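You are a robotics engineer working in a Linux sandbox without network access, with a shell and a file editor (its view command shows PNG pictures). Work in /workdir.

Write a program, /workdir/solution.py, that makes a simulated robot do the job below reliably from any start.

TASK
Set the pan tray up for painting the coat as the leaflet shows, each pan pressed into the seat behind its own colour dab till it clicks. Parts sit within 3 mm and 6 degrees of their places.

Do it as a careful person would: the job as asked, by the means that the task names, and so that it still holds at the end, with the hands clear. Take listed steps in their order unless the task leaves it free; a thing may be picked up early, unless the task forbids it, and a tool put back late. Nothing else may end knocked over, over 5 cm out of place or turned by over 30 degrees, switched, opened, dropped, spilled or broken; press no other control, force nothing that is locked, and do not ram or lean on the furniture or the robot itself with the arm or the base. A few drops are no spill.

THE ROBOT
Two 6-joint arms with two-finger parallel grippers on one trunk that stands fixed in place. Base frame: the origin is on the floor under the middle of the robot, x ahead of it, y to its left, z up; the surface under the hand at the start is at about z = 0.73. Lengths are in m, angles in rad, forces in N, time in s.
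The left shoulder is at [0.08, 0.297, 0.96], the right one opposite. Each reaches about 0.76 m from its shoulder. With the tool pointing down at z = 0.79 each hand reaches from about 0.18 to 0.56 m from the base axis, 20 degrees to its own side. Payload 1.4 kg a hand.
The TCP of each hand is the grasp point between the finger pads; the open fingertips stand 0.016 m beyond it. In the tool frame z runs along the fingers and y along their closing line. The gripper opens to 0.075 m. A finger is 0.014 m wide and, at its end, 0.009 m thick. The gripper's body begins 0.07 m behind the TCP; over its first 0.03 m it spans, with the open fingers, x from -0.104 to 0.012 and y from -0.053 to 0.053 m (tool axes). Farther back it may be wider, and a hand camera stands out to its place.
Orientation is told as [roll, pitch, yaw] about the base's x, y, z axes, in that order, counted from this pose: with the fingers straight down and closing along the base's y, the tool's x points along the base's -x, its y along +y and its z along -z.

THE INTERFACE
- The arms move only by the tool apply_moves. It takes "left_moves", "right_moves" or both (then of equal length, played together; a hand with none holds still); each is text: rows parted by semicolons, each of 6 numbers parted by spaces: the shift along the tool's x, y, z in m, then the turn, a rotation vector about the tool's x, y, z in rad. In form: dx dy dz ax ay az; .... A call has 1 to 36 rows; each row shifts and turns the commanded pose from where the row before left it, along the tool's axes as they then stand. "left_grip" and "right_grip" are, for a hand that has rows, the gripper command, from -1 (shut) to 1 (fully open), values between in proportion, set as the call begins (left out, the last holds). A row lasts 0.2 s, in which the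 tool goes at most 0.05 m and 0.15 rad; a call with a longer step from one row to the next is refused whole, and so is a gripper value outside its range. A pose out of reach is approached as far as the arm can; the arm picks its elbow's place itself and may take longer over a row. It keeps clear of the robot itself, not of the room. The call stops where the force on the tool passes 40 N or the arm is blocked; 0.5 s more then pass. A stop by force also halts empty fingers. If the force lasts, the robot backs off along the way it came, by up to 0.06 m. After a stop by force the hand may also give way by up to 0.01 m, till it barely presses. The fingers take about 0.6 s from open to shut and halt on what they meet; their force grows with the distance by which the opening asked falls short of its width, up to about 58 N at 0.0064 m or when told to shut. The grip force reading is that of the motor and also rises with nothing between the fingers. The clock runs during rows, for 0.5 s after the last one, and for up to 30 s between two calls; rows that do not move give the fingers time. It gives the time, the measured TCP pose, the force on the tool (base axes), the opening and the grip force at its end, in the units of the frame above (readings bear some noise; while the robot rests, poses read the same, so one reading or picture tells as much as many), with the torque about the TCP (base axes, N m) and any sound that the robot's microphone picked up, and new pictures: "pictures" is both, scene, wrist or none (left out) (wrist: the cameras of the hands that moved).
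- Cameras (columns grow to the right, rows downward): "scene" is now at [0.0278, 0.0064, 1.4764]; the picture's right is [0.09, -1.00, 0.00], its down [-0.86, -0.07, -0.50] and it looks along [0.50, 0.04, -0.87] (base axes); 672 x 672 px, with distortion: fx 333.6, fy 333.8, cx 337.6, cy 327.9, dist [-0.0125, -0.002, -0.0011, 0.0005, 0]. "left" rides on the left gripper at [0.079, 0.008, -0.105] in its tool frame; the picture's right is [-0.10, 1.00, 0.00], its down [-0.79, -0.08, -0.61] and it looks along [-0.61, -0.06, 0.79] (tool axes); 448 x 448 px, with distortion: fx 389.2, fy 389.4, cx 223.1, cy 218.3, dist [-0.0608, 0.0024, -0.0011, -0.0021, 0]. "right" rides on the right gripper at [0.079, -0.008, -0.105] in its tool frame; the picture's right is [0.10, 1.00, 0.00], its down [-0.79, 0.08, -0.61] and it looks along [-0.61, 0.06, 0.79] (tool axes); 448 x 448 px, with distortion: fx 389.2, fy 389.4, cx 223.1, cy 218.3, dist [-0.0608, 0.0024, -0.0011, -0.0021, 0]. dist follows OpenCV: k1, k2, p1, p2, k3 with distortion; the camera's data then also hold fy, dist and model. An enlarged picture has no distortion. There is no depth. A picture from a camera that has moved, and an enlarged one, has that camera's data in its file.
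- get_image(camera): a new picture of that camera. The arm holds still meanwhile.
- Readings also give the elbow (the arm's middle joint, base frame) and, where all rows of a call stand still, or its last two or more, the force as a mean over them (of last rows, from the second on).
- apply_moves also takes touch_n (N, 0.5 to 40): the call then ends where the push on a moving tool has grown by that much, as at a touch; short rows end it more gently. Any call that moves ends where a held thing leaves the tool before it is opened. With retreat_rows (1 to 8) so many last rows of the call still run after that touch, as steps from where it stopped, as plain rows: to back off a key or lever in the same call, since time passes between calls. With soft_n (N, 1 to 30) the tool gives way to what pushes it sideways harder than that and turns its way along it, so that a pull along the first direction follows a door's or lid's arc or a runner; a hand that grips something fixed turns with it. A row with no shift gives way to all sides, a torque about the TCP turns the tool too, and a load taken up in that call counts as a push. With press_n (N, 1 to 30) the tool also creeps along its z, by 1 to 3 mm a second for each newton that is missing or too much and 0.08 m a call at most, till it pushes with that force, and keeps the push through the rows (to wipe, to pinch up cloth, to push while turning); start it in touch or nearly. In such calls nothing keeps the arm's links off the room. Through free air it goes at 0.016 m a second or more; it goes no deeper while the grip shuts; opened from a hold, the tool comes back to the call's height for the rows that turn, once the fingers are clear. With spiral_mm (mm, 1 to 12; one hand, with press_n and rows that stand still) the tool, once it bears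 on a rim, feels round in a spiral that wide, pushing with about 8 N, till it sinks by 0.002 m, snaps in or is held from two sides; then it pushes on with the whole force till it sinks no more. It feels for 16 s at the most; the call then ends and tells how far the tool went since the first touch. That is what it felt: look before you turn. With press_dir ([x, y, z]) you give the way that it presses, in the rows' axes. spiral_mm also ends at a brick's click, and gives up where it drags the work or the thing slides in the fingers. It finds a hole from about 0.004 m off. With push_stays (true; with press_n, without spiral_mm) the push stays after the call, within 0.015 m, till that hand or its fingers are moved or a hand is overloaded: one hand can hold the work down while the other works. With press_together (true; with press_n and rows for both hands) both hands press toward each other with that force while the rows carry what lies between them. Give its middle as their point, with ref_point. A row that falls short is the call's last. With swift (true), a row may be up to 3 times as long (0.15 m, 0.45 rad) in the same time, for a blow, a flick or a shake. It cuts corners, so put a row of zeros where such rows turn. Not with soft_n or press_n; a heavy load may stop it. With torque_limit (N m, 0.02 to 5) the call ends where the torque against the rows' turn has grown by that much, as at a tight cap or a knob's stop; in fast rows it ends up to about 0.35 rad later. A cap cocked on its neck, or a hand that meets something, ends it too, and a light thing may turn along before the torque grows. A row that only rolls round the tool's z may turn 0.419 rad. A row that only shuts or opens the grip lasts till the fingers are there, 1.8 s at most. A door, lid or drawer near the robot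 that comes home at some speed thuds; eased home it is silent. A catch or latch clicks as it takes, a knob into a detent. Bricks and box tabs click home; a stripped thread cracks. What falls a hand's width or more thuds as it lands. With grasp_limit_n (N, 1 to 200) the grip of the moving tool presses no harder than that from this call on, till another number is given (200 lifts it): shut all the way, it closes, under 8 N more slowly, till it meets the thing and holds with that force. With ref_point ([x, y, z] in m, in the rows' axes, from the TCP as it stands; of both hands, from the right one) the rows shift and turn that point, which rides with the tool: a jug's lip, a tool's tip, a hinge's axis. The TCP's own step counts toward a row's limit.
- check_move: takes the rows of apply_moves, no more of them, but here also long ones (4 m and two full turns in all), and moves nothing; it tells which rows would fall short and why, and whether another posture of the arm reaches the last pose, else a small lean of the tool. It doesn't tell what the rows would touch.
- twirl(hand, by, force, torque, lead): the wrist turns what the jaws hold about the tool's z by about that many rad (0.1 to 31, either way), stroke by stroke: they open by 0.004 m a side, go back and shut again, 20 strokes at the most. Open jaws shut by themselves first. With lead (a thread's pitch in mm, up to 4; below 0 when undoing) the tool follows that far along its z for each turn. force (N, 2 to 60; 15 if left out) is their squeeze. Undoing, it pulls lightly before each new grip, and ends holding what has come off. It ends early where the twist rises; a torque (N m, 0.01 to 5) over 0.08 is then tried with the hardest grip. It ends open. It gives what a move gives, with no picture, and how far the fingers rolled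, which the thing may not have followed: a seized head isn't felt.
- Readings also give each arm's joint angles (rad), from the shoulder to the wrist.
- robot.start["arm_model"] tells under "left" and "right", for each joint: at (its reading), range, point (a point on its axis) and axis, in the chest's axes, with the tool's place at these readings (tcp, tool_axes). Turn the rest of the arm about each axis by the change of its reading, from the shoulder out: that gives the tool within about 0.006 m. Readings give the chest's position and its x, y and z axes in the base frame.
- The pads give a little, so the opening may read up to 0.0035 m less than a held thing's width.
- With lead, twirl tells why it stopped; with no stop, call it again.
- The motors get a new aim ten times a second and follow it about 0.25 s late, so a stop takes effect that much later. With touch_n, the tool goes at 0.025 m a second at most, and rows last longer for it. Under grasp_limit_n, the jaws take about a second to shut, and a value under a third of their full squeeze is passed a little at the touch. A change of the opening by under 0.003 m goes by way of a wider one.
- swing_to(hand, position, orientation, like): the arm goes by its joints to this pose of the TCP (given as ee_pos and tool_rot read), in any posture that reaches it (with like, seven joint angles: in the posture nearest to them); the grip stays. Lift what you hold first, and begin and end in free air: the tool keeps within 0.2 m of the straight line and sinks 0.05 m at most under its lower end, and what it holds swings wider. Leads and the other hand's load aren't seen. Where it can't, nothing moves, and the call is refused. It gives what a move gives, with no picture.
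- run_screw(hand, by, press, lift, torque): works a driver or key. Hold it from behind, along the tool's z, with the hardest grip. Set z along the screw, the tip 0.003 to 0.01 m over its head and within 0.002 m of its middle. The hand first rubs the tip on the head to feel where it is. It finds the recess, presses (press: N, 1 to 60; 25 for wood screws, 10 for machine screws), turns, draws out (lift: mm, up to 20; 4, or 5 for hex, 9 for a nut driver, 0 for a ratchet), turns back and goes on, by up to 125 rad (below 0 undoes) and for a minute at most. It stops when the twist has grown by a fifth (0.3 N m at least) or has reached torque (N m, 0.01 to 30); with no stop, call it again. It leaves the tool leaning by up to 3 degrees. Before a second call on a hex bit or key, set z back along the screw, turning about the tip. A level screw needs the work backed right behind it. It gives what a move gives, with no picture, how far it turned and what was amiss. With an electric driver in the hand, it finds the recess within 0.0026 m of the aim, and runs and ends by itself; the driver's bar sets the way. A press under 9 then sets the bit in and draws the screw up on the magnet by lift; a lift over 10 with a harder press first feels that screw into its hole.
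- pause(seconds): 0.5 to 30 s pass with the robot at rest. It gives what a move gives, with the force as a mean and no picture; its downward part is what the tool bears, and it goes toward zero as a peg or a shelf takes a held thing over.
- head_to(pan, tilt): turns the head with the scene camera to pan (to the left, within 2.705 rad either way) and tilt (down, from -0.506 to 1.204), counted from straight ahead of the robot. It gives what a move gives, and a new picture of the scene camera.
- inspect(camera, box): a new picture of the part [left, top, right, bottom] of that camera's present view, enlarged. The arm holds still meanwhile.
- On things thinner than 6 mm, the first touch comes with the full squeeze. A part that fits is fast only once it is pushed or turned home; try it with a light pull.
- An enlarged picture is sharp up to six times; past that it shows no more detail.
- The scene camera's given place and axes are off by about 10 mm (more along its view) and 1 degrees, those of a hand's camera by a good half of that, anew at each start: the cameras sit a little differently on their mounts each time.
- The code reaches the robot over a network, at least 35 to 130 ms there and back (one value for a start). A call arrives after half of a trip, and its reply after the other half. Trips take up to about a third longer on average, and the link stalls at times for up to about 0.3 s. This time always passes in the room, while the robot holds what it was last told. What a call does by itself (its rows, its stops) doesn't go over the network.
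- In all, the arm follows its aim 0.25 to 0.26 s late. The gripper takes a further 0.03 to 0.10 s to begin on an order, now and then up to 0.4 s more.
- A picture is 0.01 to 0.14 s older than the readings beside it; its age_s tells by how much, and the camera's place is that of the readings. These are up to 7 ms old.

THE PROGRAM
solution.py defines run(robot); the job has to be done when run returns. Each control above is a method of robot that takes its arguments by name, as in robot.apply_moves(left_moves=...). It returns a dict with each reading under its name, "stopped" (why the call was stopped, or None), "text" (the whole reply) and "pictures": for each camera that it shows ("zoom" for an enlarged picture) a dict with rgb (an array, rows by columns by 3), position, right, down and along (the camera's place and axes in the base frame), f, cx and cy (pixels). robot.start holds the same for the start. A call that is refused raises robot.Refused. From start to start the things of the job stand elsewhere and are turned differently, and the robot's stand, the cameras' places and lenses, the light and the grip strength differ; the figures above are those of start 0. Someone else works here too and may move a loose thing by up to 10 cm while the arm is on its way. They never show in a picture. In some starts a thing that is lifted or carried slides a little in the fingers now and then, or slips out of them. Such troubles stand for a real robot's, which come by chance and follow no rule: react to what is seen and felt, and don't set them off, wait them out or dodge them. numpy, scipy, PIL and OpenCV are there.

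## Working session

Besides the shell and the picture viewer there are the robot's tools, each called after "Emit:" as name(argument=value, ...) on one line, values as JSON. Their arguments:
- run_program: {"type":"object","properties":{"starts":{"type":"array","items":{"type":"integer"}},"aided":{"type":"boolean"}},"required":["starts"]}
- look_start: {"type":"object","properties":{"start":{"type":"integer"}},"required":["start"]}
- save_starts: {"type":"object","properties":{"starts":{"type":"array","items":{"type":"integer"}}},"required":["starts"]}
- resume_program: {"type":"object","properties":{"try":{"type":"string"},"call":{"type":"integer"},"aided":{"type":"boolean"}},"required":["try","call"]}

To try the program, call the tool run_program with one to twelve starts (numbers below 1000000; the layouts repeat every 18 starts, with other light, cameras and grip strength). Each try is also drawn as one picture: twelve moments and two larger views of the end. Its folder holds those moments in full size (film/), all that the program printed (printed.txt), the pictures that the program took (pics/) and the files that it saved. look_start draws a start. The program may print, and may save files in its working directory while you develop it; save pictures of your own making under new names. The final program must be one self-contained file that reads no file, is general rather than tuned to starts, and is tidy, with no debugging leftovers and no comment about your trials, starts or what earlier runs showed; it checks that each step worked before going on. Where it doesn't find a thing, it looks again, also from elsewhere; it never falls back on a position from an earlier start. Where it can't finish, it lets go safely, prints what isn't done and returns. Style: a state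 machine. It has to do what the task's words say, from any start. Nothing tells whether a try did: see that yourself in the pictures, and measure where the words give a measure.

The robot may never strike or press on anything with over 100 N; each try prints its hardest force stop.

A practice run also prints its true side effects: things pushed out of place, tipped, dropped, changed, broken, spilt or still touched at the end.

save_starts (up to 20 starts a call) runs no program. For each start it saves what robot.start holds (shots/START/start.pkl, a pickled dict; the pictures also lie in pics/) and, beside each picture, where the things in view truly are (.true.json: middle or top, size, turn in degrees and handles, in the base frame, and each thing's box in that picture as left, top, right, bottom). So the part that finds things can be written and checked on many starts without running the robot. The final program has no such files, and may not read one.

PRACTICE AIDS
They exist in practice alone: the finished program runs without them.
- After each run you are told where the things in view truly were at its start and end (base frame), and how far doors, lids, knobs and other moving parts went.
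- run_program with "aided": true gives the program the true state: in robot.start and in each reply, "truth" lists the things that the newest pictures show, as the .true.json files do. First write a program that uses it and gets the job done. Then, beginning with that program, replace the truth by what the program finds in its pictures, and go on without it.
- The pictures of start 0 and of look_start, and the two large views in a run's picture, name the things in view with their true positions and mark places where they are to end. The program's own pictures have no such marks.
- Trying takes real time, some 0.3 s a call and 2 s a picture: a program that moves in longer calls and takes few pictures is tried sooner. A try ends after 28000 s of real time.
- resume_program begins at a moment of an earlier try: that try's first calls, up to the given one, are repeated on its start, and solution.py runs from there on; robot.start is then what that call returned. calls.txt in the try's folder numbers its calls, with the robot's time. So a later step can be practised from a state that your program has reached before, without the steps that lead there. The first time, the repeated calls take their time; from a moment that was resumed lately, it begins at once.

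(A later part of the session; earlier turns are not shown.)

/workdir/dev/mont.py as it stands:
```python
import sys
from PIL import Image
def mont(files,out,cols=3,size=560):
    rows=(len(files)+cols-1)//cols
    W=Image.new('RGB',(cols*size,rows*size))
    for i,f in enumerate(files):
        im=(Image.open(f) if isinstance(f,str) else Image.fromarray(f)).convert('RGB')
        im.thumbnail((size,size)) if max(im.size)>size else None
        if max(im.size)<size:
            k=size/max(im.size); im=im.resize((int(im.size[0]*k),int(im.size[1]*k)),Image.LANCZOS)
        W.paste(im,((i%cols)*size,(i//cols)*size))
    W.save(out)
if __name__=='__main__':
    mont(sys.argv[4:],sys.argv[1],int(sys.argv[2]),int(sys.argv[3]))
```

```bash
cd /workdir; cat dev/t69.py; cat dev/t67.py; ls /tmp/first_*; cat dev/sub.py; cat dev/lib.py
```

```text
from t67 import *
runs=[d.split('/')[-1] for d in sorted(glob.glob('/workdir/runs/02[78]_*'))]
for run in runs[int(sys.argv[1])::2]:
    scene,*views=first(run)
    seen,sup=refine_tray(views,find_tray(scene))
    tray = pose((*seen[:2, 3], MAT_TOP), Z * gap(pose(), seen)[5]);mend=tray@inv(seen)
    for v in views: v.camera=mend@v.told;take_light(v,tray)
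    pickle.dump((views,tray),open(f'/tmp/first_{run}.pkl','wb'))
    rough = [pair for view in views for yaw in np.arange(-14, 15, 1.0)
             for pair in slide(view, LEAFLET, tray @ pose((220, 0, -MAT_THICKNESS), Z * yaw)
                               @ spin(Y, LEAFLET_SLANT), 90, 0, count=2)]
    starts = [T for _, T in sorted(rough, key=lambda pair: -pair[0]) if (inv(tray) @ T)[0, 3] > 175][:12]
    fits = sorted((fit(views, LEAFLET, T, (10, 10, 0.3, 0.3, 2, 3)) for T in starts),key=lambda f:-f[1])
    o=[]
    for f in fits:
        if all(norm(gap(f[0],g[0])[:3])>8 for g in o): o.append(f)
    print(run,round(sup,2),' | '.join(f"{f[1]:.2f} {gap(pose(),inv(tray)@f[0]@spin(Y,-25))[[0,1,4,5]].round(0)}" for f in o[:4]),flush=True)
from lib import *
def first(run):
    D=load(run)
    ks=[k+1 for k,l in enumerate(D['log'][:12]) if l[0] in('head_to','inspect')][:3]
    return [runview(run,k,None,D) for k in ks]
if __name__=='__main__':
  for run in sys.argv[1:] or [d.split('/')[-1] for d in sorted(glob.glob('/workdir/runs/02[78]_*'))]:
    scene,*views=first(run)
    rough=find_tray(scene)
    spread = (20, 20, 15, 1.5, 1.5, 2)
    starts = [T for yaw in (-3, 0, 3) for _, T in slide(views[0], TRAY, rough @ spin(Z, yaw), 80, 0)]
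    fits=[fit(views, TRAY, T, spread, reaches=(6, 4, 3, 2, 1.5, 1.5)) for T in starts]
    print(run,'rough',gap(pose(),rough).round(1),'->',gap(pose(),max(fits,key=lambda f:f[1])[0]).round(1),[round(f[1],2) for f in fits])
/tmp/first_027_start100.pkl
/tmp/first_027_start101.pkl
/tmp/first_027_start102.pkl
/tmp/first_027_start103.pkl
/tmp/first_027_start104.pkl
/tmp/first_027_start105.pkl
/tmp/first_027_start106.pkl
/tmp/first_027_start107.pkl
/tmp/first_027_start108.pkl
/tmp/first_027_start14.pkl
/tmp/first_028_start109.pkl
/tmp/first_028_start110.pkl
/tmp/first_028_start111.pkl
/tmp/first_028_start112.pkl
/tmp/first_028_start113.pkl
/tmp/first_028_start114.pkl
/tmp/first_028_start115.pkl
/tmp/first_028_start116.pkl
/tmp/first_028_start117.pkl
/tmp/first_028_start118.pkl
/tmp/first_028_start119.pkl
/tmp/first_028_start123.pkl
def sub(f,a,b,n=1):
    import glob
    f=glob.glob('/workdir/src/'+f+'*')[0]
    s=open(f).read(); assert s.count(a)==n,(f,a,s.count(a)); open(f,'w').write(s.replace(a,b))
import glob,pickle,json,sys,time
for _f in sorted(glob.glob('/workdir/src/p[0-9]*.py')): exec(compile(open(_f).read(),_f,'exec'))
sys.path.insert(0,'/workdir/dev')
from mont import mont
np.set_printoptions(suppress=True,linewidth=200,precision=2)
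def load(run): return pickle.load(open(glob.glob(f'/workdir/runs/{run}/log.pkl')[0],'rb'))
def draw(view,items,k=2,gamma=0.7,crop=None):
    im=cv2.resize(np.uint8(255*(view.rgb/255.)**gamma),None,fx=k,fy=k,interpolation=cv2.INTER_CUBIC)
    cols=[(255,0,0),(0,200,0),(0,120,255),(255,0,255),(255,160,0)]
    for j,(shape,T) in enumerate(items):
        for u,w in view.outline(shape,T)[1]:
            cv2.circle(im,(int(((u+.5)*k-.5)*16),int(((w+.5)*k-.5)*16)),18,cols[j%5],-1,cv2.LINE_AA,4)
    if crop is not None:
        u,w=(np.array(crop[:2])*k).astype(int);r=int(crop[2]*k)
        im=cv2.copyMakeBorder(im,r,r,r,r,0)[max(w,0):max(w,0)+2*r,max(u,0):max(u,0)+2*r]
    return im
def ortho(view,T,ext,res=0.1,grid=5,gamma=0.6):
    "picture rectified onto the plane z=0 of pose T"
    A,B=np.meshgrid(np.arange(ext[0],ext[1],res),np.arange(ext[2],ext[3],res))
    im=view.sample(view.project(apply(T,np.stack([A,B,0*A],-1).reshape(-1,3))).reshape(*A.shape,2),view.rgb)
    im=np.uint8(255*(im/255.)**gamma).copy();o=im.copy()
    for x in np.arange(np.ceil(ext[0]/grid)*grid,ext[1],grid): cv2.line(o,(int(round((x-ext[0])/res)),0),(int(round((x-ext[0])/res)),9999),(255,0,0) if x==0 else (0,200,255),1)
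    for x in np.arange(np.ceil(ext[2]/grid)*grid,ext[3],grid): cv2.line(o,(0,int(round((x-ext[2])/res))),(9999,int(round((x-ext[2])/res))),(255,0,0) if x==0 else (0,200,255),1)
    return cv2.addWeighted(im,.55,o,.45,0)
def stack(ims,out):
    w=max(i.shape[1] for i in ims)
    cv2.imwrite(out,np.vstack([cv2.copyMakeBorder(i,0,4,0,w-i.shape[1],0) for i in ims])[...,::-1])
def runview(run,call,camera=None,D=None):
    D=D or load(run);r=D['log'][call-1][2];name=list(r['pictures'])[0];p=dict(r['pictures'][name])
    k=sum(len(l[2]['pictures']) for l in D['log'][:call-1])
    f=sorted((f for f in glob.glob(f'/workdir/runs/{run}/pics/*.png') if '/000_' not in f),key=lambda f:int(f.split('/')[-1].split('_')[0]))[k];p['rgb']=cv2.imread(f)[...,::-1].copy()
    return View(p,camera)
```

```bash
cd /workdir; cat runs/028_start109/printed.txt | head -40; grep -n "==\|PRINT" runs/028_start109/trace.txt | cut -c1-200
```

```text
[59] pan 1 of the back row: it sits badly in the fingers
[143] pan 2 of the back row: the left hand does not get to its aim
[179] pan 2 of the back row: the left hand does not get to its aim
[471] pan 4 of the front row: it sits badly in the fingers
[897] brush rest: it does not go into its seat
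[990] brush rest: the fingers did not close on it
[1018] brush rest: the right hand does not get to its aim
[1024] Not done: brush rest is not in its place.
[1024] Not done: blue brush is not in its place.
[1024] Not done: yellow brush is not in its place.
real 3674 cpu 583 calls 1024 catches 10 pops 2
8:[10 t56.8] == pan 1 of the back row at [593. 347. 745.] tilt 0: left c21.9 w34/48 lean 20,20 slack 37,63 via [402.  24. 745.]
15:[45 t105.8] == pan 1 of the back row at [402.  22. 745.] tilt 0: left c14.3 w24/38 lean 30,30 slack 63,34 
23:[59 t137.6] PRINT pan 1 of the back row: it sits badly in the fingers
28:[78 t165.7] == pan 1 of the back row at [404.  21. 745.] tilt 0: left c22.5 w24/38 lean 30,30 slack 60,34 
62:[128 t228.5] == pan 2 of the back row at [423. 233. 745.] tilt 1: left c22.7 w24/38 lean 31,30 slack 38,22 
68:[143 t251.3] PRINT pan 2 of the back row: the left hand does not get to its aim
73:[163 t278.8] == pan 2 of the back row at [404.  21. 745.] tilt 0: left c29.3 w24/38 lean 30,30 slack 60,22 
79:[179 t308.7] PRINT pan 2 of the back row: the left hand does not get to its aim
84:[200 t337.8] == pan 2 of the back row at [402.  19. 745.] tilt 0: left c38.0 w24/38 lean 30,30 slack 64,22 
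99:[228 t382.8] == pan 3 of the back row at [498. 290. 745.] tilt 1: left c25.5 w24/38 lean 41,40 slack 44,48 
119:[276 t444.7] == pan 4 of the back row at [498. 348. 745.] tilt 1: left c28.1 w24/38 lean 41,40 slack 45,31 
132:[303 t482.0] == pan 5 of the back row at [498. 232. 745.] tilt 1: left c29.6 w24/38 lean 1,0 slack 34,51 via [403. 164. 745.]
139:[332 t523.3] == pan 5 of the back row at [404. 163. 745.] tilt 0: right c26.3 w24/38 lean 40,40 slack 58,7 
159:[373 t592.1] == pan 1 of the front row at [573. 232. 745.] tilt 1: left c7.5 w24/38 lean 21,20 slack 58,51 
172:[399 t624.4] == pan 2 of the front row at [423. 291. 745.] tilt 1: left c8.6 w34/48 lean 19,20 slack 44,18 
185:[427 t661.9] == pan 3 of the front row at [444. 349. 745.] tilt 1: left c13.5 w34/48 lean 29,30 slack 32,16 
198:[452 t696.7] == pan 4 of the front row at [645. 364. 745.] tilt 1: left c15.1 w24/38 lean 31,30 slack 31,46 
208:[471 t728.5] PRINT pan 4 of the front row: it sits badly in the fingers
213:[489 t757.9] == pan 4 of the front row at [404.  22. 745.] tilt 0: left c16.0 w34/48 lean 30,30 slack 37,11 
226:[523 t806.7] == pan 5 of the front row at [573. 289. 745.] tilt 1: left c21.2 w24/38 lean 11,10 slack 18,59 via [403. 164. 745.]
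233:[553 t850.5] == pan 5 of the front row at [404. 163. 745.] tilt 1: right c14.7 w24/38 lean 30,30 slack 33,22 
251:[589 t907.1] == back dipper at [ 750. -301.  745.] tilt 2: right c30.7 w4/26 lean 40,15 slack 16,36 via [402.  24. 753.]
258:[623 t959.8] == back dipper at [404.  25. 753.] tilt 0: right c12.8 w38/52 lean 30,30 slack 36,5 
272:[654 t1006.1] == front dipper at [ 530. -297.  753.] tilt 0: right c4.9 w38/52 lean 20,20 slack 62,14 
286:[689 t1052.2] == mixing dish at [357. -50. 744.] tilt 11: right c3.4 w52/66 lean 11,0 slack 59,27 
300:[727 t1101.5] == brush rest at [687. -18. 750.] tilt 3: right c27.2 w8/20 lean 47,30 slack 5,6 
455:[897 t1351.5] PRINT brush rest: it does not go into its seat
460:[919 t1383.2] == brush rest at [ 568. -158.  750.] tilt 0: right c9.7 w8/22 lean 20,20 slack 42,49 via [402.  64. 750.]
467:[956 t1440.5] == brush rest at [404.  66. 750.] tilt 0: left c2.0 w8/22 lean 10,10 slack 53,41 
470:[961 t1457.7] == brush rest at [404.  65. 750.] tilt 0: left c2.0 w8/22 lean 10,10 slack 53,41 
473:[966 t1488.3] == brush rest at [404.  65. 750.] tilt 0: left c2.0 w8/22 lean 10,10 slack 53,41 
476:[971 t1518.8] == brush rest at [404.  65. 750.] tilt 0: left c2.0 w8/22 lean 10,10 slack 53,41 
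479:[976 t1546.2] == brush rest at [420.  66. 750.] tilt 0: left c2.0 w8/22 lean 10,10 slack 51,41 
482:[981 t1575.5] == brush rest at [ 563. -246.  756.] tilt 5: right c11.1 w8/22 lean 10,10 slack 13,27 via [402.  64. 750.]
485:[990 t1607.0] PRINT brush rest: the fingers did not close on it
488:[995 t1615.1] == brush rest at [420.  66. 750.] tilt 0: left c2.0 w8/22 lean 10,10 slack 51,41 
491:[1000 t1645.4] == brush rest at [ 564. -246.  756.] tilt 6: right c12.0 w8/22 lean 23,20 slack 60,49 via [402.  64. 750.]
493:[1002 t1672.8] == brush rest at [ 564. -246.  761.] tilt 12: right c14.5 w8/22 lean 11,20 slack 12,49 via [402.  64. 750.]
495:[1018 t1692.8] PRINT brush rest: the right hand does not get to its aim
499:[1024 t1701.3] PRINT Not done: brush rest is not in its place.
500:[1024 t1701.3] PRINT Not done: blue brush is not in its place.
501:[1024 t1701.3] PRINT Not done: yellow brush is not in its place.
```

```bash
cd /workdir; sed -n 1,98p runs/028_start109/trace.txt | cut -c1-170
```

```text
[5 t6.5] start tray [552.09  42.72] missing [] doubted []
[5 t6.5]   choose
[7 t43.0]   bearing 0.93 d [ 3.8 12.9  0.  -3.7 -1.3  3.4] 
[7 t43.0]   mount [-2.1  -0.07 -3.03]
[7 t43.0]   choose
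[10 t56.8]   bearing 0.90 d [ 0.9  9.4 -0.4 -1.5 -2.4  0.3] 
[10 t56.8]   mount [ -0.5   -2.3  -10.33]
[10 t56.8] == pan 1 of the back row at [593. 347. 745.] tilt 0: left c21.9 w34/48 lean 20,20 slack 37,63 via [402.  24. 745.]
[12 t65.5]   spot 1.00 d [ 3.   2.8  1.7  0.5  0.8 -0. ] err [-0.6 15.   3.4 -0.9 -1.6  0.3]
[15 t68.7]   spot 0.98 d [ 0.1  0.8  0.   0.1  0.3 -0. ] err [ 0.2 15.6  3.5 -0.9 -1.3  0.3]
[24 t77.4]   feel 0.94 w 32.9 grip-plan [-1.3 -0.6 -1.3  0.2 -0.7 -0.2]
[26 t82.6]   feel 0.97 w 32.9 grip-plan [-1.2 -0.6 -1.   0.2 -0.  -0.2]
[38 t95.0]   sink 11 miss [ 1.1 -1.3 -0.7] lead [ -3.5  -0.6 -13.2] Fz 7.1
[45 t105.8] survey tray [552.09  42.72] missing [] doubted []
[45 t105.8] == pan 1 of the back row at [402.  22. 745.] tilt 0: left c14.3 w24/38 lean 30,30 slack 63,34 
[47 t118.7]   spot 0.96 d [-3.3 -0.8  1.2  0.9  0.3 -0. ] err [-6.5 10.9  4.  -0.4 -1.8  0.2]
[49 t121.0]   spot 0.82 d [-1.1 -0.3  0.4 -0.4  0.   0. ] err [-7.6 11.7  4.1 -0.7 -1.8  0.2]
[54 t126.9]   feel 0.82 w 22.5 grip-plan [-0.4 -0.4 -1.1 -0.1 -0.7 -0.2]
[56 t133.4]   feel 0.64 w 22.6 grip-plan [-0.  -0.4 -0.9 -0.1 -2.2 -0.2]
[56 t133.4]   bearing 0.94 d [-3.2 -3.3  0.3 -0.3 -0.8 -0.5] off [-2.9 -7.1 24.7 -1.  -2.9 -1.1] lead [0. 0. 0.]
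[59 t137.6]   feel 0.76 w 22.6 grip-plan [ 0.6 -0.2 -3.2 -0.  -6.7 -0.2]
[59 t137.6]   bearing 0.92 d [ 0.4  0.6 -0.1 -0.  -0.1  0.1] off [-1.1  1.9  9.9 -0.2 -4.7  0. ] lead [-1.4 -2.4  1. ]
[59 t137.6] PRINT pan 1 of the back row: it sits badly in the fingers
[61 t144.6]   recover
[62 t144.6]   feel 0.86 w 22.6 grip-plan [ 1.3 -0.2  3.7 -0.  11.8 -0.1]
[72 t155.7]   sink 9 miss [ 1.5 -1.5 -0.9] lead [ -3.4   6.2 -13.3] Fz 6.0
[78 t165.7] survey tray [552.09  42.72] missing [] doubted []
[78 t165.7] == pan 1 of the back row at [404.  21. 745.] tilt 0: left c22.5 w24/38 lean 30,30 slack 60,34 
[80 t178.5]   spot 0.97 d [-0.  -0.   1.1  0.   0.3 -0. ] err [-6.2 12.   5.  -0.8 -1.5  0.2]
[83 t181.2]   spot 0.82 d [ 0.5  0.2 -0.2  0.1  0.  -0. ] err [-5.6 12.1  4.8 -0.8 -1.5  0.2]
[89 t187.9]   feel 0.87 w 22.9 grip-plan [-0.2 -0.5 -0.4 -0.2  1.3 -0.5]
[91 t192.6]   feel 0.81 w 22.9 grip-plan [-0.3 -0.5 -0.3 -0.2  1.5 -0.5]
[91 t192.6]   bearing 0.94 d [-0.3 -0.7  0.6 -0.1  0.  -0.1] off [ 1.7 -6.6 24.8 -0.4 -0.5 -0.7] lead [0. 0. 0.]
[93 t194.2]   feel 0.82 w 22.8 grip-plan [-0.2 -0.5 -0.2 -0.2  1.8 -0.6]
[93 t194.2]   bearing 0.90 d [-0.   0.1 -0.7  0.   0.1  0. ] off [-0.  -0.1  8.8 -0.1  0.6  0.1] lead [ 0.  -0.4  0.4]
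[105 t206.8]   sink 12 miss [3.2 0.7 1.6] lead [-11.7  -3.4 -19.2] Fz 5.0
[106 t206.8]   feel 0.72 w 22.8 grip-plan [-0.3 -0.5 -0.2 -0.2  1.5 -0.5]
[106 t206.8]   bearing 0.90 d [ 0.6  0.   0.6  0.1 -0.1  0.1] off [ 4.2  0.7  2.5 -0.2 -1.3  0.1] lead [-11.7  -3.4 -19.2]
[107 t209.4]   pressed: clicked False eased False
[108 t209.4]   feel 0.76 w 22.8 grip-plan [-0.3 -0.5 -0.2 -0.2  1.6 -0.5]
[108 t209.4]   bearing 0.89 d [-0.3 -0.2  0.  -0.1  0.  -0.1] off [ 4.7  0.7  2.6 -0.2 -1.1  0.2] lead [-2.9 -0.8 -3.6]
[110 t211.7]   feel 0.77 w 22.8 grip-plan [-0.4 -0.4 -0.1 -0.1  1.5 -0.5]
[110 t211.7]   bearing 0.90 d [ 0.4  0.5  0.4 -0.1 -0.   0.1] off [ 4.8  0.8  2.6 -0.2 -1.1  0.2] lead [-4.4 -1.  -4.6]
[112 t214.1]   feel 0.80 w 22.8 grip-plan [-0.5 -0.4 -0.2 -0.1  1.1 -0.5]
[112 t214.1]   bearing 0.91 d [ 0.2  0.3 -0.5  0.1  0.   0. ] off [ 4.9  0.9  2.7 -0.2 -1.4  0.2] lead [-6.2 -1.4 -5.6]
[114 t215.6]   feel 0.86 w 22.8 grip-plan [-0.8 -0.4 -0.6 -0.1 -0.6 -0.6]
[114 t215.6]   bearing 0.91 d [ 0.2  0.9  0.1  0.  -0.   0. ] off [ 3.1  1.5  3.5  0.  -2.4  0.2] lead [-6.3 -1.8 -5.2]
[116 t217.0]   feel 0.80 w 22.8 grip-plan [-0.4 -0.4 -0.2 -0.1  1.2 -0.6]
[116 t217.0]   bearing 0.91 d [-0.7 -1.3 -1.1  0.1  0.1 -0.1] off [1.  1.  2.9 0.1 0.6 0.3] lead [-6.  -3.7 -6.3]
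[118 t219.4]   feel 0.91 w 22.8 grip-plan [-0.3 -0.4 -0.2 -0.1  1.4 -0.6]
[118 t219.4]   bearing 0.90 d [ 0.7  1.1  0.7 -0.1 -0.1  0.2] off [0.3 0.8 2.4 0.1 0.9 0. ] lead [-4.2 -3.4 -3.8]
[120 t220.8]   feel 0.90 w 22.8 grip-plan [-0.2 -0.4 -0.3 -0.1  1.4 -0.6]
[120 t220.8]   bearing 0.88 d [-0.  -0.   0.1 -0.   0.1 -0. ] off [ 0.2  0.3  1.6  0.   0.9 -0. ] lead [-3.2 -3.8 -4.1]
[122 t222.3]   feel 0.86 w 22.8 grip-plan [-0.2 -0.4 -0.4 -0.1  1.4 -0.6]
[122 t222.3]   bearing 0.90 d [ 0.1  0.5 -0.1 -0.1 -0.  -0.1] off [ 0.3 -0.1  0.1 -0.1  0.8 -0.1] lead [-2.1 -3.3 -3.5]
[123 t223.7]   eased: True lead [-1.2 -2.6 -3.8]
[124 t224.7]   MOVE {} F [-1.0, 1.5, 0.2] w 0.0228  heard: snap
[124 t224.7]   sink 1 miss [ 0.5  0.5 -0.6] lead [-1.2 -2.4 -4.7] Fz 0.2
[124 t224.7]   pressed: clicked True eased True
[128 t228.5]   bearing 0.94 d [-1.  -1.4 -0.4  0.1  0.1  0. ] 
[128 t228.5]   check 0.90 off [ 1.1 -0.2 -1.1 -0.2  2.3  0.9] home True
[128 t228.5] == pan 2 of the back row at [423. 233. 745.] tilt 1: left c22.7 w24/38 lean 31,30 slack 38,22 
[130 t232.4]   spot 0.97 d [ 2.7  0.7  1.4 -0.1 -0.4 -0. ] err [-3.7 13.8  4.8 -1.  -2.2  0.2]
[133 t235.4]   spot 0.84 d [0.2 2.  0.6 0.  0.1 0. ] err [-3.1 15.7  5.5 -1.  -2.   0.2]
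[137 t240.0]   feel 0.70 w 22.4 grip-plan [ 0.3 -0.4 -0.1 -0.1 -0.8 -0.3]
[139 t245.2]   feel 0.76 w 22.4 grip-plan [ 0.1 -0.4  0.1 -0.1 -1.1 -0.4]
[139 t245.2]   bearing 0.94 d [ 7.8 -1.2 10.3 -0.9 -1.7  0.2] off [ 8.5 -0.6 32.4 -0.7 -1.4 -0.2] lead [0. 0. 0.]
[143 t251.3] PRINT pan 2 of the back row: the left hand does not get to its aim
[145 t256.8]   recover
[146 t256.8]   feel 0.73 w 22.4 grip-plan [-0.1 -0.  -0.1 -0.  -0.4 -0. ]
[157 t268.9]   sink 10 miss [ 2.  -2.  -0.2] lead [ -5.5   7.4 -12.9] Fz 5.3
[163 t278.8] survey tray [552.09  42.72] missing [] doubted []
[163 t278.8] == pan 2 of the back row at [404.  21. 745.] tilt 0: left c29.3 w24/38 lean 30,30 slack 60,22 
[165 t290.0]   spot 0.95 d [-0.2  0.5 -0.1 -0.2  0.   0. ] err [-5.7 13.2  4.5 -1.  -1.5  0.2]
[168 t292.7]   spot 0.83 d [-0.4 -0.1 -0.1 -0.  -0.1  0. ] err [-6.3 13.1  4.4 -1.  -1.5  0.2]
[174 t299.2]   feel 0.75 w 22.6 grip-plan [-0.1 -0.4  0.1 -0.3  0.5 -0.6]
[176 t303.7]   feel 0.67 w 22.6 grip-plan [-0.1 -0.4  0.1 -0.3  1.5 -0.6]
[176 t303.7]   bearing 0.95 d [ -8.    0.4 -10.4   0.7   1.7  -0.2] off [-3.9 -4.1 26.2 -0.3  1.3 -0.3] lead [0. 0. 0.]
[179 t308.7] PRINT pan 2 of the back row: the left hand does not get to its aim
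[181 t314.1]   recover
[182 t314.1]   feel 0.71 w 22.6 grip-plan [ 1.6 -0.   1.7 -0.  -0.3 -0. ]
[194 t327.6]   sink 11 miss [ 1.8 -1.6  0.2] lead [ -4.5   3.4 -13.6] Fz 6.3
[200 t337.8] survey tray [552.09  42.72] missing [] doubted []
[200 t337.8] == pan 2 of the back row at [402.  19. 745.] tilt 0: left c38.0 w24/38 lean 30,30 slack 64,22 
[202 t351.3]   spot 0.95 d [-1.5 -1.5 -0.9 -0.5  0.8 -0. ] err [-4.9 13.8  3.2 -1.7 -1.3  0.1]
[204 t353.5]   spot 0.83 d [-0.1  0.5  0.8 -0.   0.1 -0. ] err [-4.5 14.3  4.1 -1.7 -1.1  0.1]
[209 t358.9]   feel 0.77 w 22.7 grip-plan [ 0.8 -0.4  0.3 -0.4  0.1 -0.3]
[211 t364.0]   feel 0.71 w 22.3 grip-plan [ 0.9 -0.4  0.4 -0.4  0.2 -0.3]
[211 t364.0]   bearing 0.95 d [-0.7  0.4 -0.4  0.   0.1 -0. ] off [-0.4 -1.8 26.2 -0.3 -0.5  0.3] lead [0. 0. 0.]
[214 t367.9]   feel 0.79 w 22.3 grip-plan [-1.8 -0.4  3.6 -0.4 -2.1 -0.3]
[214 t367.9]   bearing 0.93 d [-0.1 -0.1  0.3 -0.1 -0.  -0. ] off [ 3.2 -1.   7.  -0.1 -2.1 -0.1] lead [1.4 1.1 1.6]
[217 t371.3]   feel 0.85 w 22.3 grip-plan [-1.6 -0.4  3.8 -0.5 -1.5 -0.3]
[217 t371.3]   bearing 0.93 d [-0.5  0.1 -0.5  0.1  0.   0.1] off [-0.1  1.1  5.7  0.3  0.2 -0.1] lead [ 0.4 -0.2  2.7]
[224 t378.8]   MOVE {} F [3.7, -0.5, -0.8] w 0.0223  heard: snap
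[224 t378.8]   sink 7 miss [ 2.4 -0.2 -3. ] lead [-4.2  0.3 -2.6] Fz -0.8
[224 t378.8]   pressed: clicked True eased False
[228 t382.8]   bearing 0.97 d [-0.7  0.6  0.   0.1 -0.   0.1] 
[228 t382.8]   check 0.94 off [-0.1 -0.1 -1.1 -0.3 -1.2  0.3] home True
```

```bash
cd /workdir; sed -n 300,345p runs/028_start109/trace.txt | cut -c1-170; echo ...; sed -n 445,501p runs/028_start109/trace.txt | cut -c1-170; ls runs/028_start109 | grep -v ov_
```

```text
[727 t1101.5] == brush rest at [687. -18. 750.] tilt 3: right c27.2 w8/20 lean 47,30 slack 5,6 
[729 t1112.7]   spot 0.80 d [-1.  -4.   1.4 -0.2  1.7 -0. ] err [ 0.1 23.5 -1.3 -4.7  0.7  1.9]
[732 t1116.6]   spot 0.75 d [ 0.7 -3.4 -0.7  0.1  0.1  0. ] err [ 1.2 19.9 -1.8 -4.6  0.8  1.9]
[740 t1125.1]   feel 0.66 w 6.8 grip-plan [ 3.3  0.4 -0.5 -0.   4.3  0.1]
[742 t1130.5]   feel 0.71 w 6.8 grip-plan [ 3.4  0.4 -0.6 -0.   4.5  0.1]
[742 t1130.5]   bearing 0.85 d [-0.2 -2.6  1.  -0.4 -0.5  0.2] off [ 0.6 -5.1 20.4 -0.7 -0.4  0.3] lead [0. 0. 0.]
[747 t1136.3]   feel 0.80 w 6.8 grip-plan [ 3.5  0.4 -0.7 -0.1  4.5  0.1]
[747 t1136.3]   bearing 0.84 d [ 0.1  0.6 -0.3 -0.1  0.  -0.2] off [ 0.5  1.6  9.5 -0.   0.  -0.1] lead [-2.3 -1.2 -3.8]
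[754 t1145.1]   sink 7 miss [1.1 1.9 5.8] lead [ -4.3  -4.7 -16.1] Fz 2.6
[755 t1145.1]   feel 0.81 w 6.8 grip-plan [ 3.4  0.4 -0.6 -0.1  4.5  0.1]
[755 t1145.1]   bearing 0.84 d [-0.4 -0.5  0.3  0.2 -0.1  0.3] off [ 0.8  1.6  6.1  0.7 -0.5  0.4] lead [ -4.3  -4.7 -16.1]
[756 t1147.5]   pressed: clicked False eased False
[757 t1147.5]   feel 0.77 w 6.8 grip-plan [ 3.4  0.4 -0.7 -0.1  4.6  0.1]
[757 t1147.5]   bearing 0.83 d [ 0.1  0.1  0.  -0.   0.  -0.1] off [ 1.6  2.4  7.7  0.7 -0.4  0.4] lead [-1.7 -1.8 -5.2]
[759 t1150.2]   feel 0.82 w 6.8 grip-plan [ 3.5  0.4 -0.7 -0.2  4.6  0.1]
[759 t1150.2]   bearing 0.84 d [ 0.3 -0.6 -0.4 -0.   0.   0. ] off [ 0.8  1.5  6.1  0.6 -0.3  0.4] lead [-2.9 -2.5 -3.9]
[761 t1152.5]   feel 0.86 w 6.8 grip-plan [ 3.5  0.4 -0.5 -0.2  4.1  0.1]
[761 t1152.5]   bearing 0.80 d [ 0.2 -0.   0.3  0.  -0.  -0. ] off [ 0.4  1.3  6.1  0.5 -1.   0.1] lead [-4.5 -3.2 -4.9]
[763 t1154.7]   feel 0.86 w 6.8 grip-plan [ 3.4  0.4 -0.4 -0.2  4.   0.1]
[763 t1154.7]   bearing 0.82 d [ 0.3  0.2  0.1 -0.  -0.1  0.1] off [ 0.   0.9  6.1  0.7 -1.1 -0. ] lead [-6.  -3.4 -5. ]
[765 t1157.1]   feel 0.80 w 6.8 grip-plan [ 3.3  0.3 -0.2 -0.3  4.   0.1]
[765 t1157.1]   bearing 0.83 d [-0.4  0.3  0.  -0.  -0.1 -0.2] off [-4.  -1.6  6.  -0.3 -0.4 -0.4] lead [-4.8 -1.6 -5.1]
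[767 t1160.1]   feel 0.82 w 6.8 grip-plan [ 3.2  0.4 -0.1 -0.3  4.1  0.1]
[767 t1160.1]   bearing 0.83 d [-0.  -0.1  0.3 -0.1  0.1 -0.1] off [-5.  -0.5  5.6 -0.4 -0.1 -0.3] lead [-3.9 -1.7 -4.4]
[769 t1162.5]   feel 0.83 w 6.8 grip-plan [ 3.2  0.3  0.  -0.3  4.   0.1]
[769 t1162.5]   bearing 0.86 d [-0.7  1.   0.3  0.  -0.2  0.2] off [-5.5  0.2  5.3 -0.2  0.  -0. ] lead [-2.8 -1.3 -4.4]
[771 t1165.0]   feel 0.88 w 6.8 grip-plan [ 3.1  0.4  0.1 -0.3  4.   0.1]
[771 t1165.0]   bearing 0.82 d [-0.4  0.5 -0.4  0.1  0.2  0.2] off [-5.   0.6  5.3 -0.1  0.   0.1] lead [-2.6 -1.5 -5.4]
[773 t1167.3]   feel 0.87 w 6.8 grip-plan [ 3.1  0.4  0.1 -0.4  3.9  0.1]
[773 t1167.3]   bearing 0.82 d [-0.5 -0.  -0.7 -0.   0.   0.1] off [-5.   0.6  5.3 -0.1  0.   0.1] lead [-2.2 -2.5 -5.7]
[775 t1169.7]   feel 0.86 w 6.8 grip-plan [ 3.   0.4  0.2 -0.4  3.9  0.1]
[775 t1169.7]   bearing 0.82 d [-0.1  0.4  0.3  0.1 -0.   0. ] off [-4.8  0.5  5.2  0.   0.1  0.2] lead [-1.  -2.6 -4.6]
[777 t1172.2]   feel 0.75 w 6.8 grip-plan [ 3.   0.4  0.2 -0.4  3.9  0.1]
[777 t1172.2]   bearing 0.85 d [-0.2  0.5  0.2 -0.1  0.  -0.1] off [-4.   0.3  5.3 -0.   0.1  0.1] lead [-0.8 -2.5 -5. ]
[779 t1175.7]   feel 0.82 w 6.8 grip-plan [ 3.1  0.4  0.2 -0.4  3.9  0.1]
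[779 t1175.7]   bearing 0.85 d [-0.2  0.3  0.   0.  -0.  -0. ] off [-2.8 -0.2  5.7  0.   0.1  0.1] lead [-1.2 -2.3 -5.3]
[781 t1178.6]   feel 0.82 w 6.8 grip-plan [ 3.   0.4  0.2 -0.4  3.9  0.1]
[781 t1178.6]   bearing 0.85 d [ 0.2 -0.5 -0.2 -0.1 -0.1 -0.1] off [-3.  -0.5  5.  -0.   0.  -0. ] lead [-2.6 -2.6 -4.6]
[783 t1181.7]   feel 0.82 w 6.8 grip-plan [ 3.   0.3  0.2 -0.4  3.9  0.1]
[783 t1181.7]   bearing 0.84 d [ 0.5 -0.5 -0.3 -0.1 -0.  -0.1] off [-3.  -0.5  5.2  0.2 -0.2 -0. ] lead [-3.8 -2.9 -5.4]
[785 t1184.6]   feel 0.82 w 6.8 grip-plan [ 3.   0.3  0.3 -0.4  4.   0.1]
[785 t1184.6]   bearing 0.84 d [ 0.6 -0.8  0.6  0.1  0.   0.1] off [-3.  -0.8  5.3  0.4 -0.3  0.1] lead [-4.8 -3.1 -4.5]
[787 t1187.6]   feel 0.81 w 6.8 grip-plan [ 3.   0.3  0.3 -0.4  4.   0.1]
[787 t1187.6]   bearing 0.84 d [ 0.8 -0.3 -0.  -0.1 -0.  -0.2] off [-3.8 -1.2  5.5  0.3 -0.1 -0.1] lead [-5.  -2.7 -5.3]
[789 t1190.4]   feel 0.81 w 6.8 grip-plan [ 3.   0.3  0.2 -0.4  3.9  0.1]
[789 t1190.4]   bearing 0.84 d [ 0.  -0.2 -0.3  0.  -0.   0. ] off [-4.1 -0.9  5.4  0.3 -0.2 -0.2] lead [-5.8 -2.5 -5.1]
...
[889 t1339.6]   bearing 0.83 d [-0.   0.2  0.  -0.   0.1 -0. ] off [-4.6  1.3  5.8  0.1 -0.   0. ] lead [ 0.5 -4.9 -5.2]
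[891 t1342.3]   feel 0.84 w 6.8 grip-plan [ 3.2  0.2 -0.1 -0.4  4.1  0.1]
[891 t1342.3]   bearing 0.83 d [-0.3 -0.   0.  -0.1 -0.2 -0.1] off [-3.6  0.1  5.9 -0.  -0.3 -0.1] lead [-0.5 -4.8 -5. ]
[893 t1345.2]   feel 0.84 w 6.8 grip-plan [ 3.2  0.2 -0.1 -0.4  4.1  0.1]
[893 t1345.2]   bearing 0.85 d [ 0.  -0.1 -0.1  0.1  0.1  0.1] off [-3.6 -0.4  5.4 -0.1 -0.  -0. ] lead [-1.5 -5.2 -4.6]
[895 t1348.2]   feel 0.83 w 6.8 grip-plan [ 3.2  0.2 -0.  -0.4  4.2  0.1]
[895 t1348.2]   bearing 0.84 d [ 0.1 -0.4 -0.4 -0.1  0.  -0.1] off [-3.5 -0.4  5.4  0.  -0.1 -0. ] lead [-2.6 -5.5 -5.5]
[897 t1351.5]   feel 0.85 w 6.8 grip-plan [ 3.2  0.3 -0.  -0.4  4.1  0.1]
[897 t1351.5]   bearing 0.84 d [ 1.4 -0.9  0.5  0.1 -0.1 -0. ] off [-3.4 -0.6  5.4  0.2 -0.2  0. ] lead [-2.4 -5.9 -4.6]
[897 t1351.5]   eased: False lead [-2.4 -5.9 -4.6]
[897 t1351.5] PRINT brush rest: it does not go into its seat
[899 t1359.6]   recover
[900 t1359.6]   feel 0.84 w 6.8 grip-plan [-0.   0.  -0.3 -0.   0.5 -0. ]
[912 t1372.0]   sink 11 miss [ 3.2  0.4 -1.3] lead [ -5.8  -1.  -13.5] Fz 5.1
[919 t1383.2] survey tray [552.09  42.72] missing [] doubted []
[919 t1383.2] == brush rest at [ 568. -158.  750.] tilt 0: right c9.7 w8/22 lean 20,20 slack 42,49 via [402.  64. 750.]
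[921 t1395.8]   spot 0.73 d [ 1.9 -0.2 -1.6 -0.3  0.3 -0. ] err [ 1.7 27.9 -5.4 -4.8  0.2  1.5]
[924 t1399.1]   spot 0.75 d [-1.8  1.5  0.9  0.  -0.1 -0. ] err [-0.4 29.2 -4.6 -4.8  0.1  1.5]
[935 t1410.5]   feel 0.77 w 6.7 grip-plan [-0.4  0.  -0.2  0.1  0.   0.2]
[937 t1416.1]   feel 0.71 w 6.7 grip-plan [-0.4  0.  -0.1  0.1  0.2  0.2]
[949 t1429.0]   sink 11 miss [ 0.1  0.6 -0.6] lead [  0.2  -0.4 -12. ] Fz 4.9
[956 t1440.5] survey tray [552.09  42.72] missing [] doubted []
[956 t1440.5] == brush rest at [404.  66. 750.] tilt 0: left c2.0 w8/22 lean 10,10 slack 53,41 
[958 t1450.8]   spot 0.50 d [0. 0. 0. 0. 0. 0.] err [-6.4 13.9  2.4 -1.3 -2.2  0.1]
[961 t1457.7] survey tray [552.09  42.72] missing [] doubted []
[961 t1457.7] == brush rest at [404.  65. 750.] tilt 0: left c2.0 w8/22 lean 10,10 slack 53,41 
[963 t1480.9]   spot 0.44 d [0. 0. 0. 0. 0. 0.] err [-6.4 13.9  2.4 -1.3 -2.2  0.1]
[966 t1488.3] survey tray [552.09  42.72] missing [] doubted []
[966 t1488.3] == brush rest at [404.  65. 750.] tilt 0: left c2.0 w8/22 lean 10,10 slack 53,41 
[968 t1511.8]   spot 0.42 d [0. 0. 0. 0. 0. 0.] err [-6.5 13.8  2.4 -1.3 -2.2  0.1]
[971 t1518.8] survey tray [552.09  42.72] missing [] doubted []
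[971 t1518.8] == brush rest at [404.  65. 750.] tilt 0: left c2.0 w8/22 lean 10,10 slack 53,41 
[973 t1539.4]   spot 0.47 d [0. 0. 0. 0. 0. 0.] err [-6.4 13.9  2.4 -1.3 -2.2  0.1]
[976 t1546.2] survey tray [552.09  42.72] missing [] doubted []
[976 t1546.2] == brush rest at [420.  66. 750.] tilt 0: left c2.0 w8/22 lean 10,10 slack 51,41 
[978 t1568.1]   spot 0.40 d [0. 0. 0. 0. 0. 0.] err [-6.6 13.7  2.3 -1.3 -2.3  0.1]
[981 t1575.5] survey tray [552.09  42.72] missing [] doubted []
[981 t1575.5] == brush rest at [ 563. -246.  756.] tilt 5: right c11.1 w8/22 lean 10,10 slack 13,27 via [402.  64. 750.]
[983 t1598.5]   spot 0.62 d [ -0.4   2.9 -11.4   4.6   1.1  -0. ] err [  2.6  17.1 -15.3   0.    1.2   1.7]
[987 t1602.8]   spot 0.59 d [ 0.4  2.8  0.5 -0.6 -0.6 -0. ] err [  1.1  21.5 -14.6  -0.6   0.5   1.7]
[990 t1607.0] PRINT brush rest: the fingers did not close on it
[992 t1609.8]   recover
[995 t1615.1] survey tray [552.09  42.72] missing [] doubted []
[995 t1615.1] == brush rest at [420.  66. 750.] tilt 0: left c2.0 w8/22 lean 10,10 slack 51,41 
[997 t1638.2]   spot 0.42 d [0. 0. 0. 0. 0. 0.] err [-6.6 13.8  2.3 -1.3 -2.3  0.1]
[1000 t1645.4] survey tray [552.09  42.72] missing [] doubted []
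[1000 t1645.4] == brush rest at [ 564. -246.  756.] tilt 6: right c12.0 w8/22 lean 23,20 slack 60,49 via [402.  64. 750.]
[1002 t1672.8]   spot 0.68 d [3.9 5.5 2.5 0.  0.  0. ] err [ 5.6 32.3 -1.3 -4.4  1.   1.6]
[1002 t1672.8] == brush rest at [ 564. -246.  761.] tilt 12: right c14.5 w8/22 lean 11,20 slack 12,49 via [402.  64. 750.]
[1004 t1677.5]   spot 0.67 d [ 0.5  6.8 -4.5 -0.   0.   0. ] err [ 1.5 35.7 -7.9 -4.6  0.3  1.6]
[1018 t1692.8] PRINT brush rest: the right hand does not get to its aim
[1021 t1696.4]   recover
[1024 t1701.3] survey tray [552.09  42.72] missing [] doubted []
[1024 t1701.3]   choose
[1024 t1701.3] PRINT Not done: brush rest is not in its place.
[1024 t1701.3] PRINT Not done: blue brush is not in its place.
[1024 t1701.3] PRINT Not done: yellow brush is not in its place.
calls.txt
film
film.png
log.pkl
pics
printed.txt
solution.py
trace.txt
```

```bash
cd /workdir; cat dev/mont.py; cd runs/028_start109; ls ov_07[2-5]* ov_089* ov_09[0-9]*; sed -n 345,445p trace.txt | grep bearing | cut -c1-170 | awk '{print $1,$12,$13,$14,$15,$16,$17,$18,$19,$20,$21,$22,$23,$24,$25}'
```

```text
import sys
from PIL import Image
def mont(files,out,cols=3,size=560):
    rows=(len(files)+cols-1)//cols
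    W=Image.new('RGB',(cols*size,rows*size))
    for i,f in enumerate(files):
        im=(Image.open(f) if isinstance(f,str) else Image.fromarray(f)).convert('RGB')
        im.thumbnail((size,size)) if max(im.size)>size else None
        if max(im.size)<size:
            k=size/max(im.size); im=im.resize((int(im.size[0]*k),int(im.size[1]*k)),Image.LANCZOS)
        W.paste(im,((i%cols)*size,(i//cols)*size))
    W.save(out)
if __name__=='__main__':
    mont(sys.argv[4:],sys.argv[1],int(sys.argv[2]),int(sys.argv[3]))
ov_0723_feel.jpg
ov_0723_tray.jpg
ov_0727_check.jpg
ov_0727_tray.jpg
ov_0729_spot.jpg
ov_0732_spot.jpg
ov_0740_feel.jpg
ov_0742_feel.jpg
ov_0742_tray.jpg
ov_0747_feel.jpg
ov_0747_tray.jpg
ov_0755_feel.jpg
ov_0755_tray.jpg
ov_0757_feel.jpg
ov_0757_tray.jpg
ov_0759_feel.jpg
ov_0759_tray.jpg
ov_0891_feel.jpg
ov_0891_tray.jpg
ov_0893_feel.jpg
ov_0893_tray.jpg
ov_0895_feel.jpg
ov_0895_tray.jpg
ov_0897_feel.jpg
ov_0897_tray.jpg
ov_0900_feel.jpg
ov_0919_survey0.jpg
ov_0919_survey1.jpg
ov_0921_spot.jpg
ov_0924_spot.jpg
ov_0935_feel.jpg
ov_0937_feel.jpg
ov_0956_survey0.jpg
ov_0956_survey1.jpg
ov_0958_spot.jpg
ov_0961_survey0.jpg
ov_0961_survey1.jpg
ov_0963_spot.jpg
ov_0966_survey0.jpg
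ov_0966_survey1.jpg
ov_0968_spot.jpg
ov_0971_survey0.jpg
ov_0971_survey1.jpg
ov_0973_spot.jpg
ov_0976_survey0.jpg
ov_0976_survey1.jpg
ov_0978_spot.jpg
ov_0981_survey0.jpg
ov_0981_survey1.jpg
ov_0983_spot.jpg
ov_0987_spot.jpg
ov_0995_survey0.jpg
ov_0995_survey1.jpg
ov_0997_spot.jpg
[789 0. ] off [-4.1 -0.9 5.4 0.3 -0.2 -0.2] lead [-5.8 -2.5 -5.1] 
[791 0.1] off [-4.6 -1. 5.2 0.4 -0.1 0. ] lead [-6.3 -2.3 -4.7] 
[793 off [-9.1 -0.1 5. -0.3 0.3 0. ] lead [-3.5 -1.9 -5.4]  
[795 off [-9. 0. 5.2 -0.3 0.3 0.1] lead [-1.6 -1.3 -4. ]  
[797 off [-8. 0.7 5.1 -0.2 0.4 0.2] lead [-0.4 -1.5 -5.5]   
[799 off [-6.5 1.2 5.3 -0.1 0.4 0.2] lead [ 0.3 -1.9 -5.1]  
[801 ] off [-5.7 1. 5.4 -0.2 0.3 0.1] lead [ 0.6 -1.5 -5. ]
[803 0.1] off [-3.2 1.4 5.6 0.1 -0.1 0.2] lead [ 0.1 -2.9 -5.2] 
[805 off [-3.2 1.8 5.4 0.1 -0.2 -0.1] lead [-1.3 -3.3 -5.1]   
[807 0. ] off [-3.2 1.6 5.4 0.3 -0.4 -0. ] lead [-1.3 -4.4 -4.5]
[809 off [-3. 1.3 5.3 0.4 -0.4 0.1] lead [-2.7 -5. -5.5]   
[811 off [-5.4 -0.8 5.4 -0.4 0.2 -0.1] lead [-2.2 -3. -4.8]   
[813 ] off [-5.2 -0.7 5.2 -0.2 0.1 -0. ] lead [-1.6 -3.5 -4.9] 
[815 ] off [-5. -0.9 5.2 -0.2 0.1 -0. ] lead [-0.8 -3.9 -4.9] 
[817 0.1] off [-4.3 -0.9 5.2 -0.1 0.1 0. ] lead [-0.4 -4.3 -5.1] 
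[819 off [-3.4 -0.7 5.3 0.1 -0. -0.1] lead [-0.4 -4.2 -5.2]   
[821 ] off [-3.1 -0.7 5.2 0.1 -0. -0. ] lead [ 0.5 -3.7 -4.8]
[823 -0.1] off [-0.8 -0. 5.3 0.2 -0.3 -0.2] lead [-0.9 -3.6 -5.3]  
[825 0. ] off [-1. -0.3 5.4 0. 0. -0.1] lead [-1.9 -3.8 -4.9] 
[827 0. ] off [-1.1 -0.4 5.4 0. 0.1 -0.1] lead [-2.9 -4.1 -5. ]
[829 -0.1] off [-1.2 -0.5 5.5 0.1 0. -0.1] lead [-3.2 -4.5 -4.8]  
[831 0. ] off [-1.1 -0.6 5.5 0.2 0. -0. ] lead [-4. -4.7 -5.2]
[833 off [-1.7 -0.9 5.4 0.3 -0.1 -0.1] lead [-4.5 -4.1 -5.2]   
[835 0.1] off [-3.2 -1.8 6.5 -0.3 0.2 -0. ] lead [-2. -2.9 -5.7] 
[837 -0. ] off [-2.2 -0.6 5.4 -0.2 0.2 0.3] lead [-1.5 -3.7 -4.7] 
[839 off [-2.2 -0.5 5.4 -0.2 0.2 0.3] lead [-1.4 -2. -4.3]   
[841 ] off [-1.7 0.3 5.9 -0.1 0. 0.1] lead [-0.9 -2.1 -5.3]  
[843 off [-1.5 0.4 5.5 -0.1 0. 0.2] lead [-0.5 -2.7 -4.6]   
[845 off [-1.1 0.3 5.4 -0.1 0. 0. ] lead [-0.4 -3. -5.2]  
[847 off [-1.1 0. 5.4 -0.1 -0. 0.1] lead [-0.4 -3.8 -5.1]   
[849 0. ] off [-1.2 -0. 5.4 0. -0.2 0. ] lead [-1.9 -4.2 -5.1]
[851 -0.1] off [-1.2 -0.1 5.5 0.2 -0.3 -0. ] lead [-3. -4.6 -5.3] 
[853 -0. ] off [-1.7 -0.7 5.6 0.1 -0.2 0. ] lead [-3.6 -4.8 -4.9]
[855 -0.1] off [-1.9 -0.9 5.6 0.2 -0.2 0. ] lead [-4.1 -4.4 -5. ]
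[857 off [-3.7 -2.1 6.4 -0.1 0.4 -0.3] lead [-4.4 -2.4 -6.1]   
[859 -0.2] off [-4.3 -2.5 6. -0.2 0.4 -0.4] lead [-2.3 -1.7 -4.2]  
[861 0.1] off [-2.8 -1.5 5.8 -0.1 -0.2 -0.3] lead [-2.9 -1.6 -4.3]  
[863 off [-3. -1.4 5.8 -0.2 -0.3 -0.3] lead [-3.3 -0.6 -5. ]  
[865 -0. ] off [-3.4 -0.8 5.8 -0.2 -0.1 -0.2] lead [-4.3 -0.7 -5.2] 
[867 0.3] off [-4.7 0.5 5.6 -0. -0.1 0.2] lead [-4.5 -2. -4.9]  
[869 -0.1] off [-5.2 0.4 5.6 0.1 -0.1 0.1] lead [-4.7 -2.5 -4.8]  
[871 ] off [-5.1 0.4 5.5 0.2 -0.3 0.2] lead [-5.7 -3.1 -5.4]  
[873 -0.2] off [-7.2 -0.8 5.4 0. -0.1 -0.2] lead [-4.5 -2.2 -4.8]  
[875 off [-7.5 -0.8 6.2 -0.1 0. -0.1] lead [-3.4 -1.7 -5.5]   
[877 off [-7.5 0.2 6.4 -0. 0.3 0.1] lead [-2.9 -2.2 -5.5]   
[879 0.3] off [-6.8 0.6 6.6 0.1 0.3 0.3] lead [-2.4 -2.7 -4.8]  
[881 off [-7.9 -0. 5.3 -0.1 0.3 0.1] lead [-2.3 -3.1 -4.3]   
[883 off [-7.8 0. 5.4 -0.1 0.3 0.1] lead [-0.5 -2.3 -4.6]   
[885 off [-5.8 0.9 5.7 0.1 0.1 0.2] lead [-0.3 -3.3 -5.6]   
[887 ] off [-5.7 0.8 5.6 0.1 0.1 0.1] lead [ 0.5 -3.8 -4.8] 
[889 ] off [-4.6 1.3 5.8 0.1 -0. 0. ] lead [ 0.5 -4.9 -5.2]
```

```bash
cd /workdir/runs/028_start109; python3 ../../dev/mont.py /tmp/m.jpg 2 800 ov_0755_feel.jpg ov_0755_tray.jpg ov_0732_spot.jpg ov_0958_spot.jpg
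```

```text
(no output)
```

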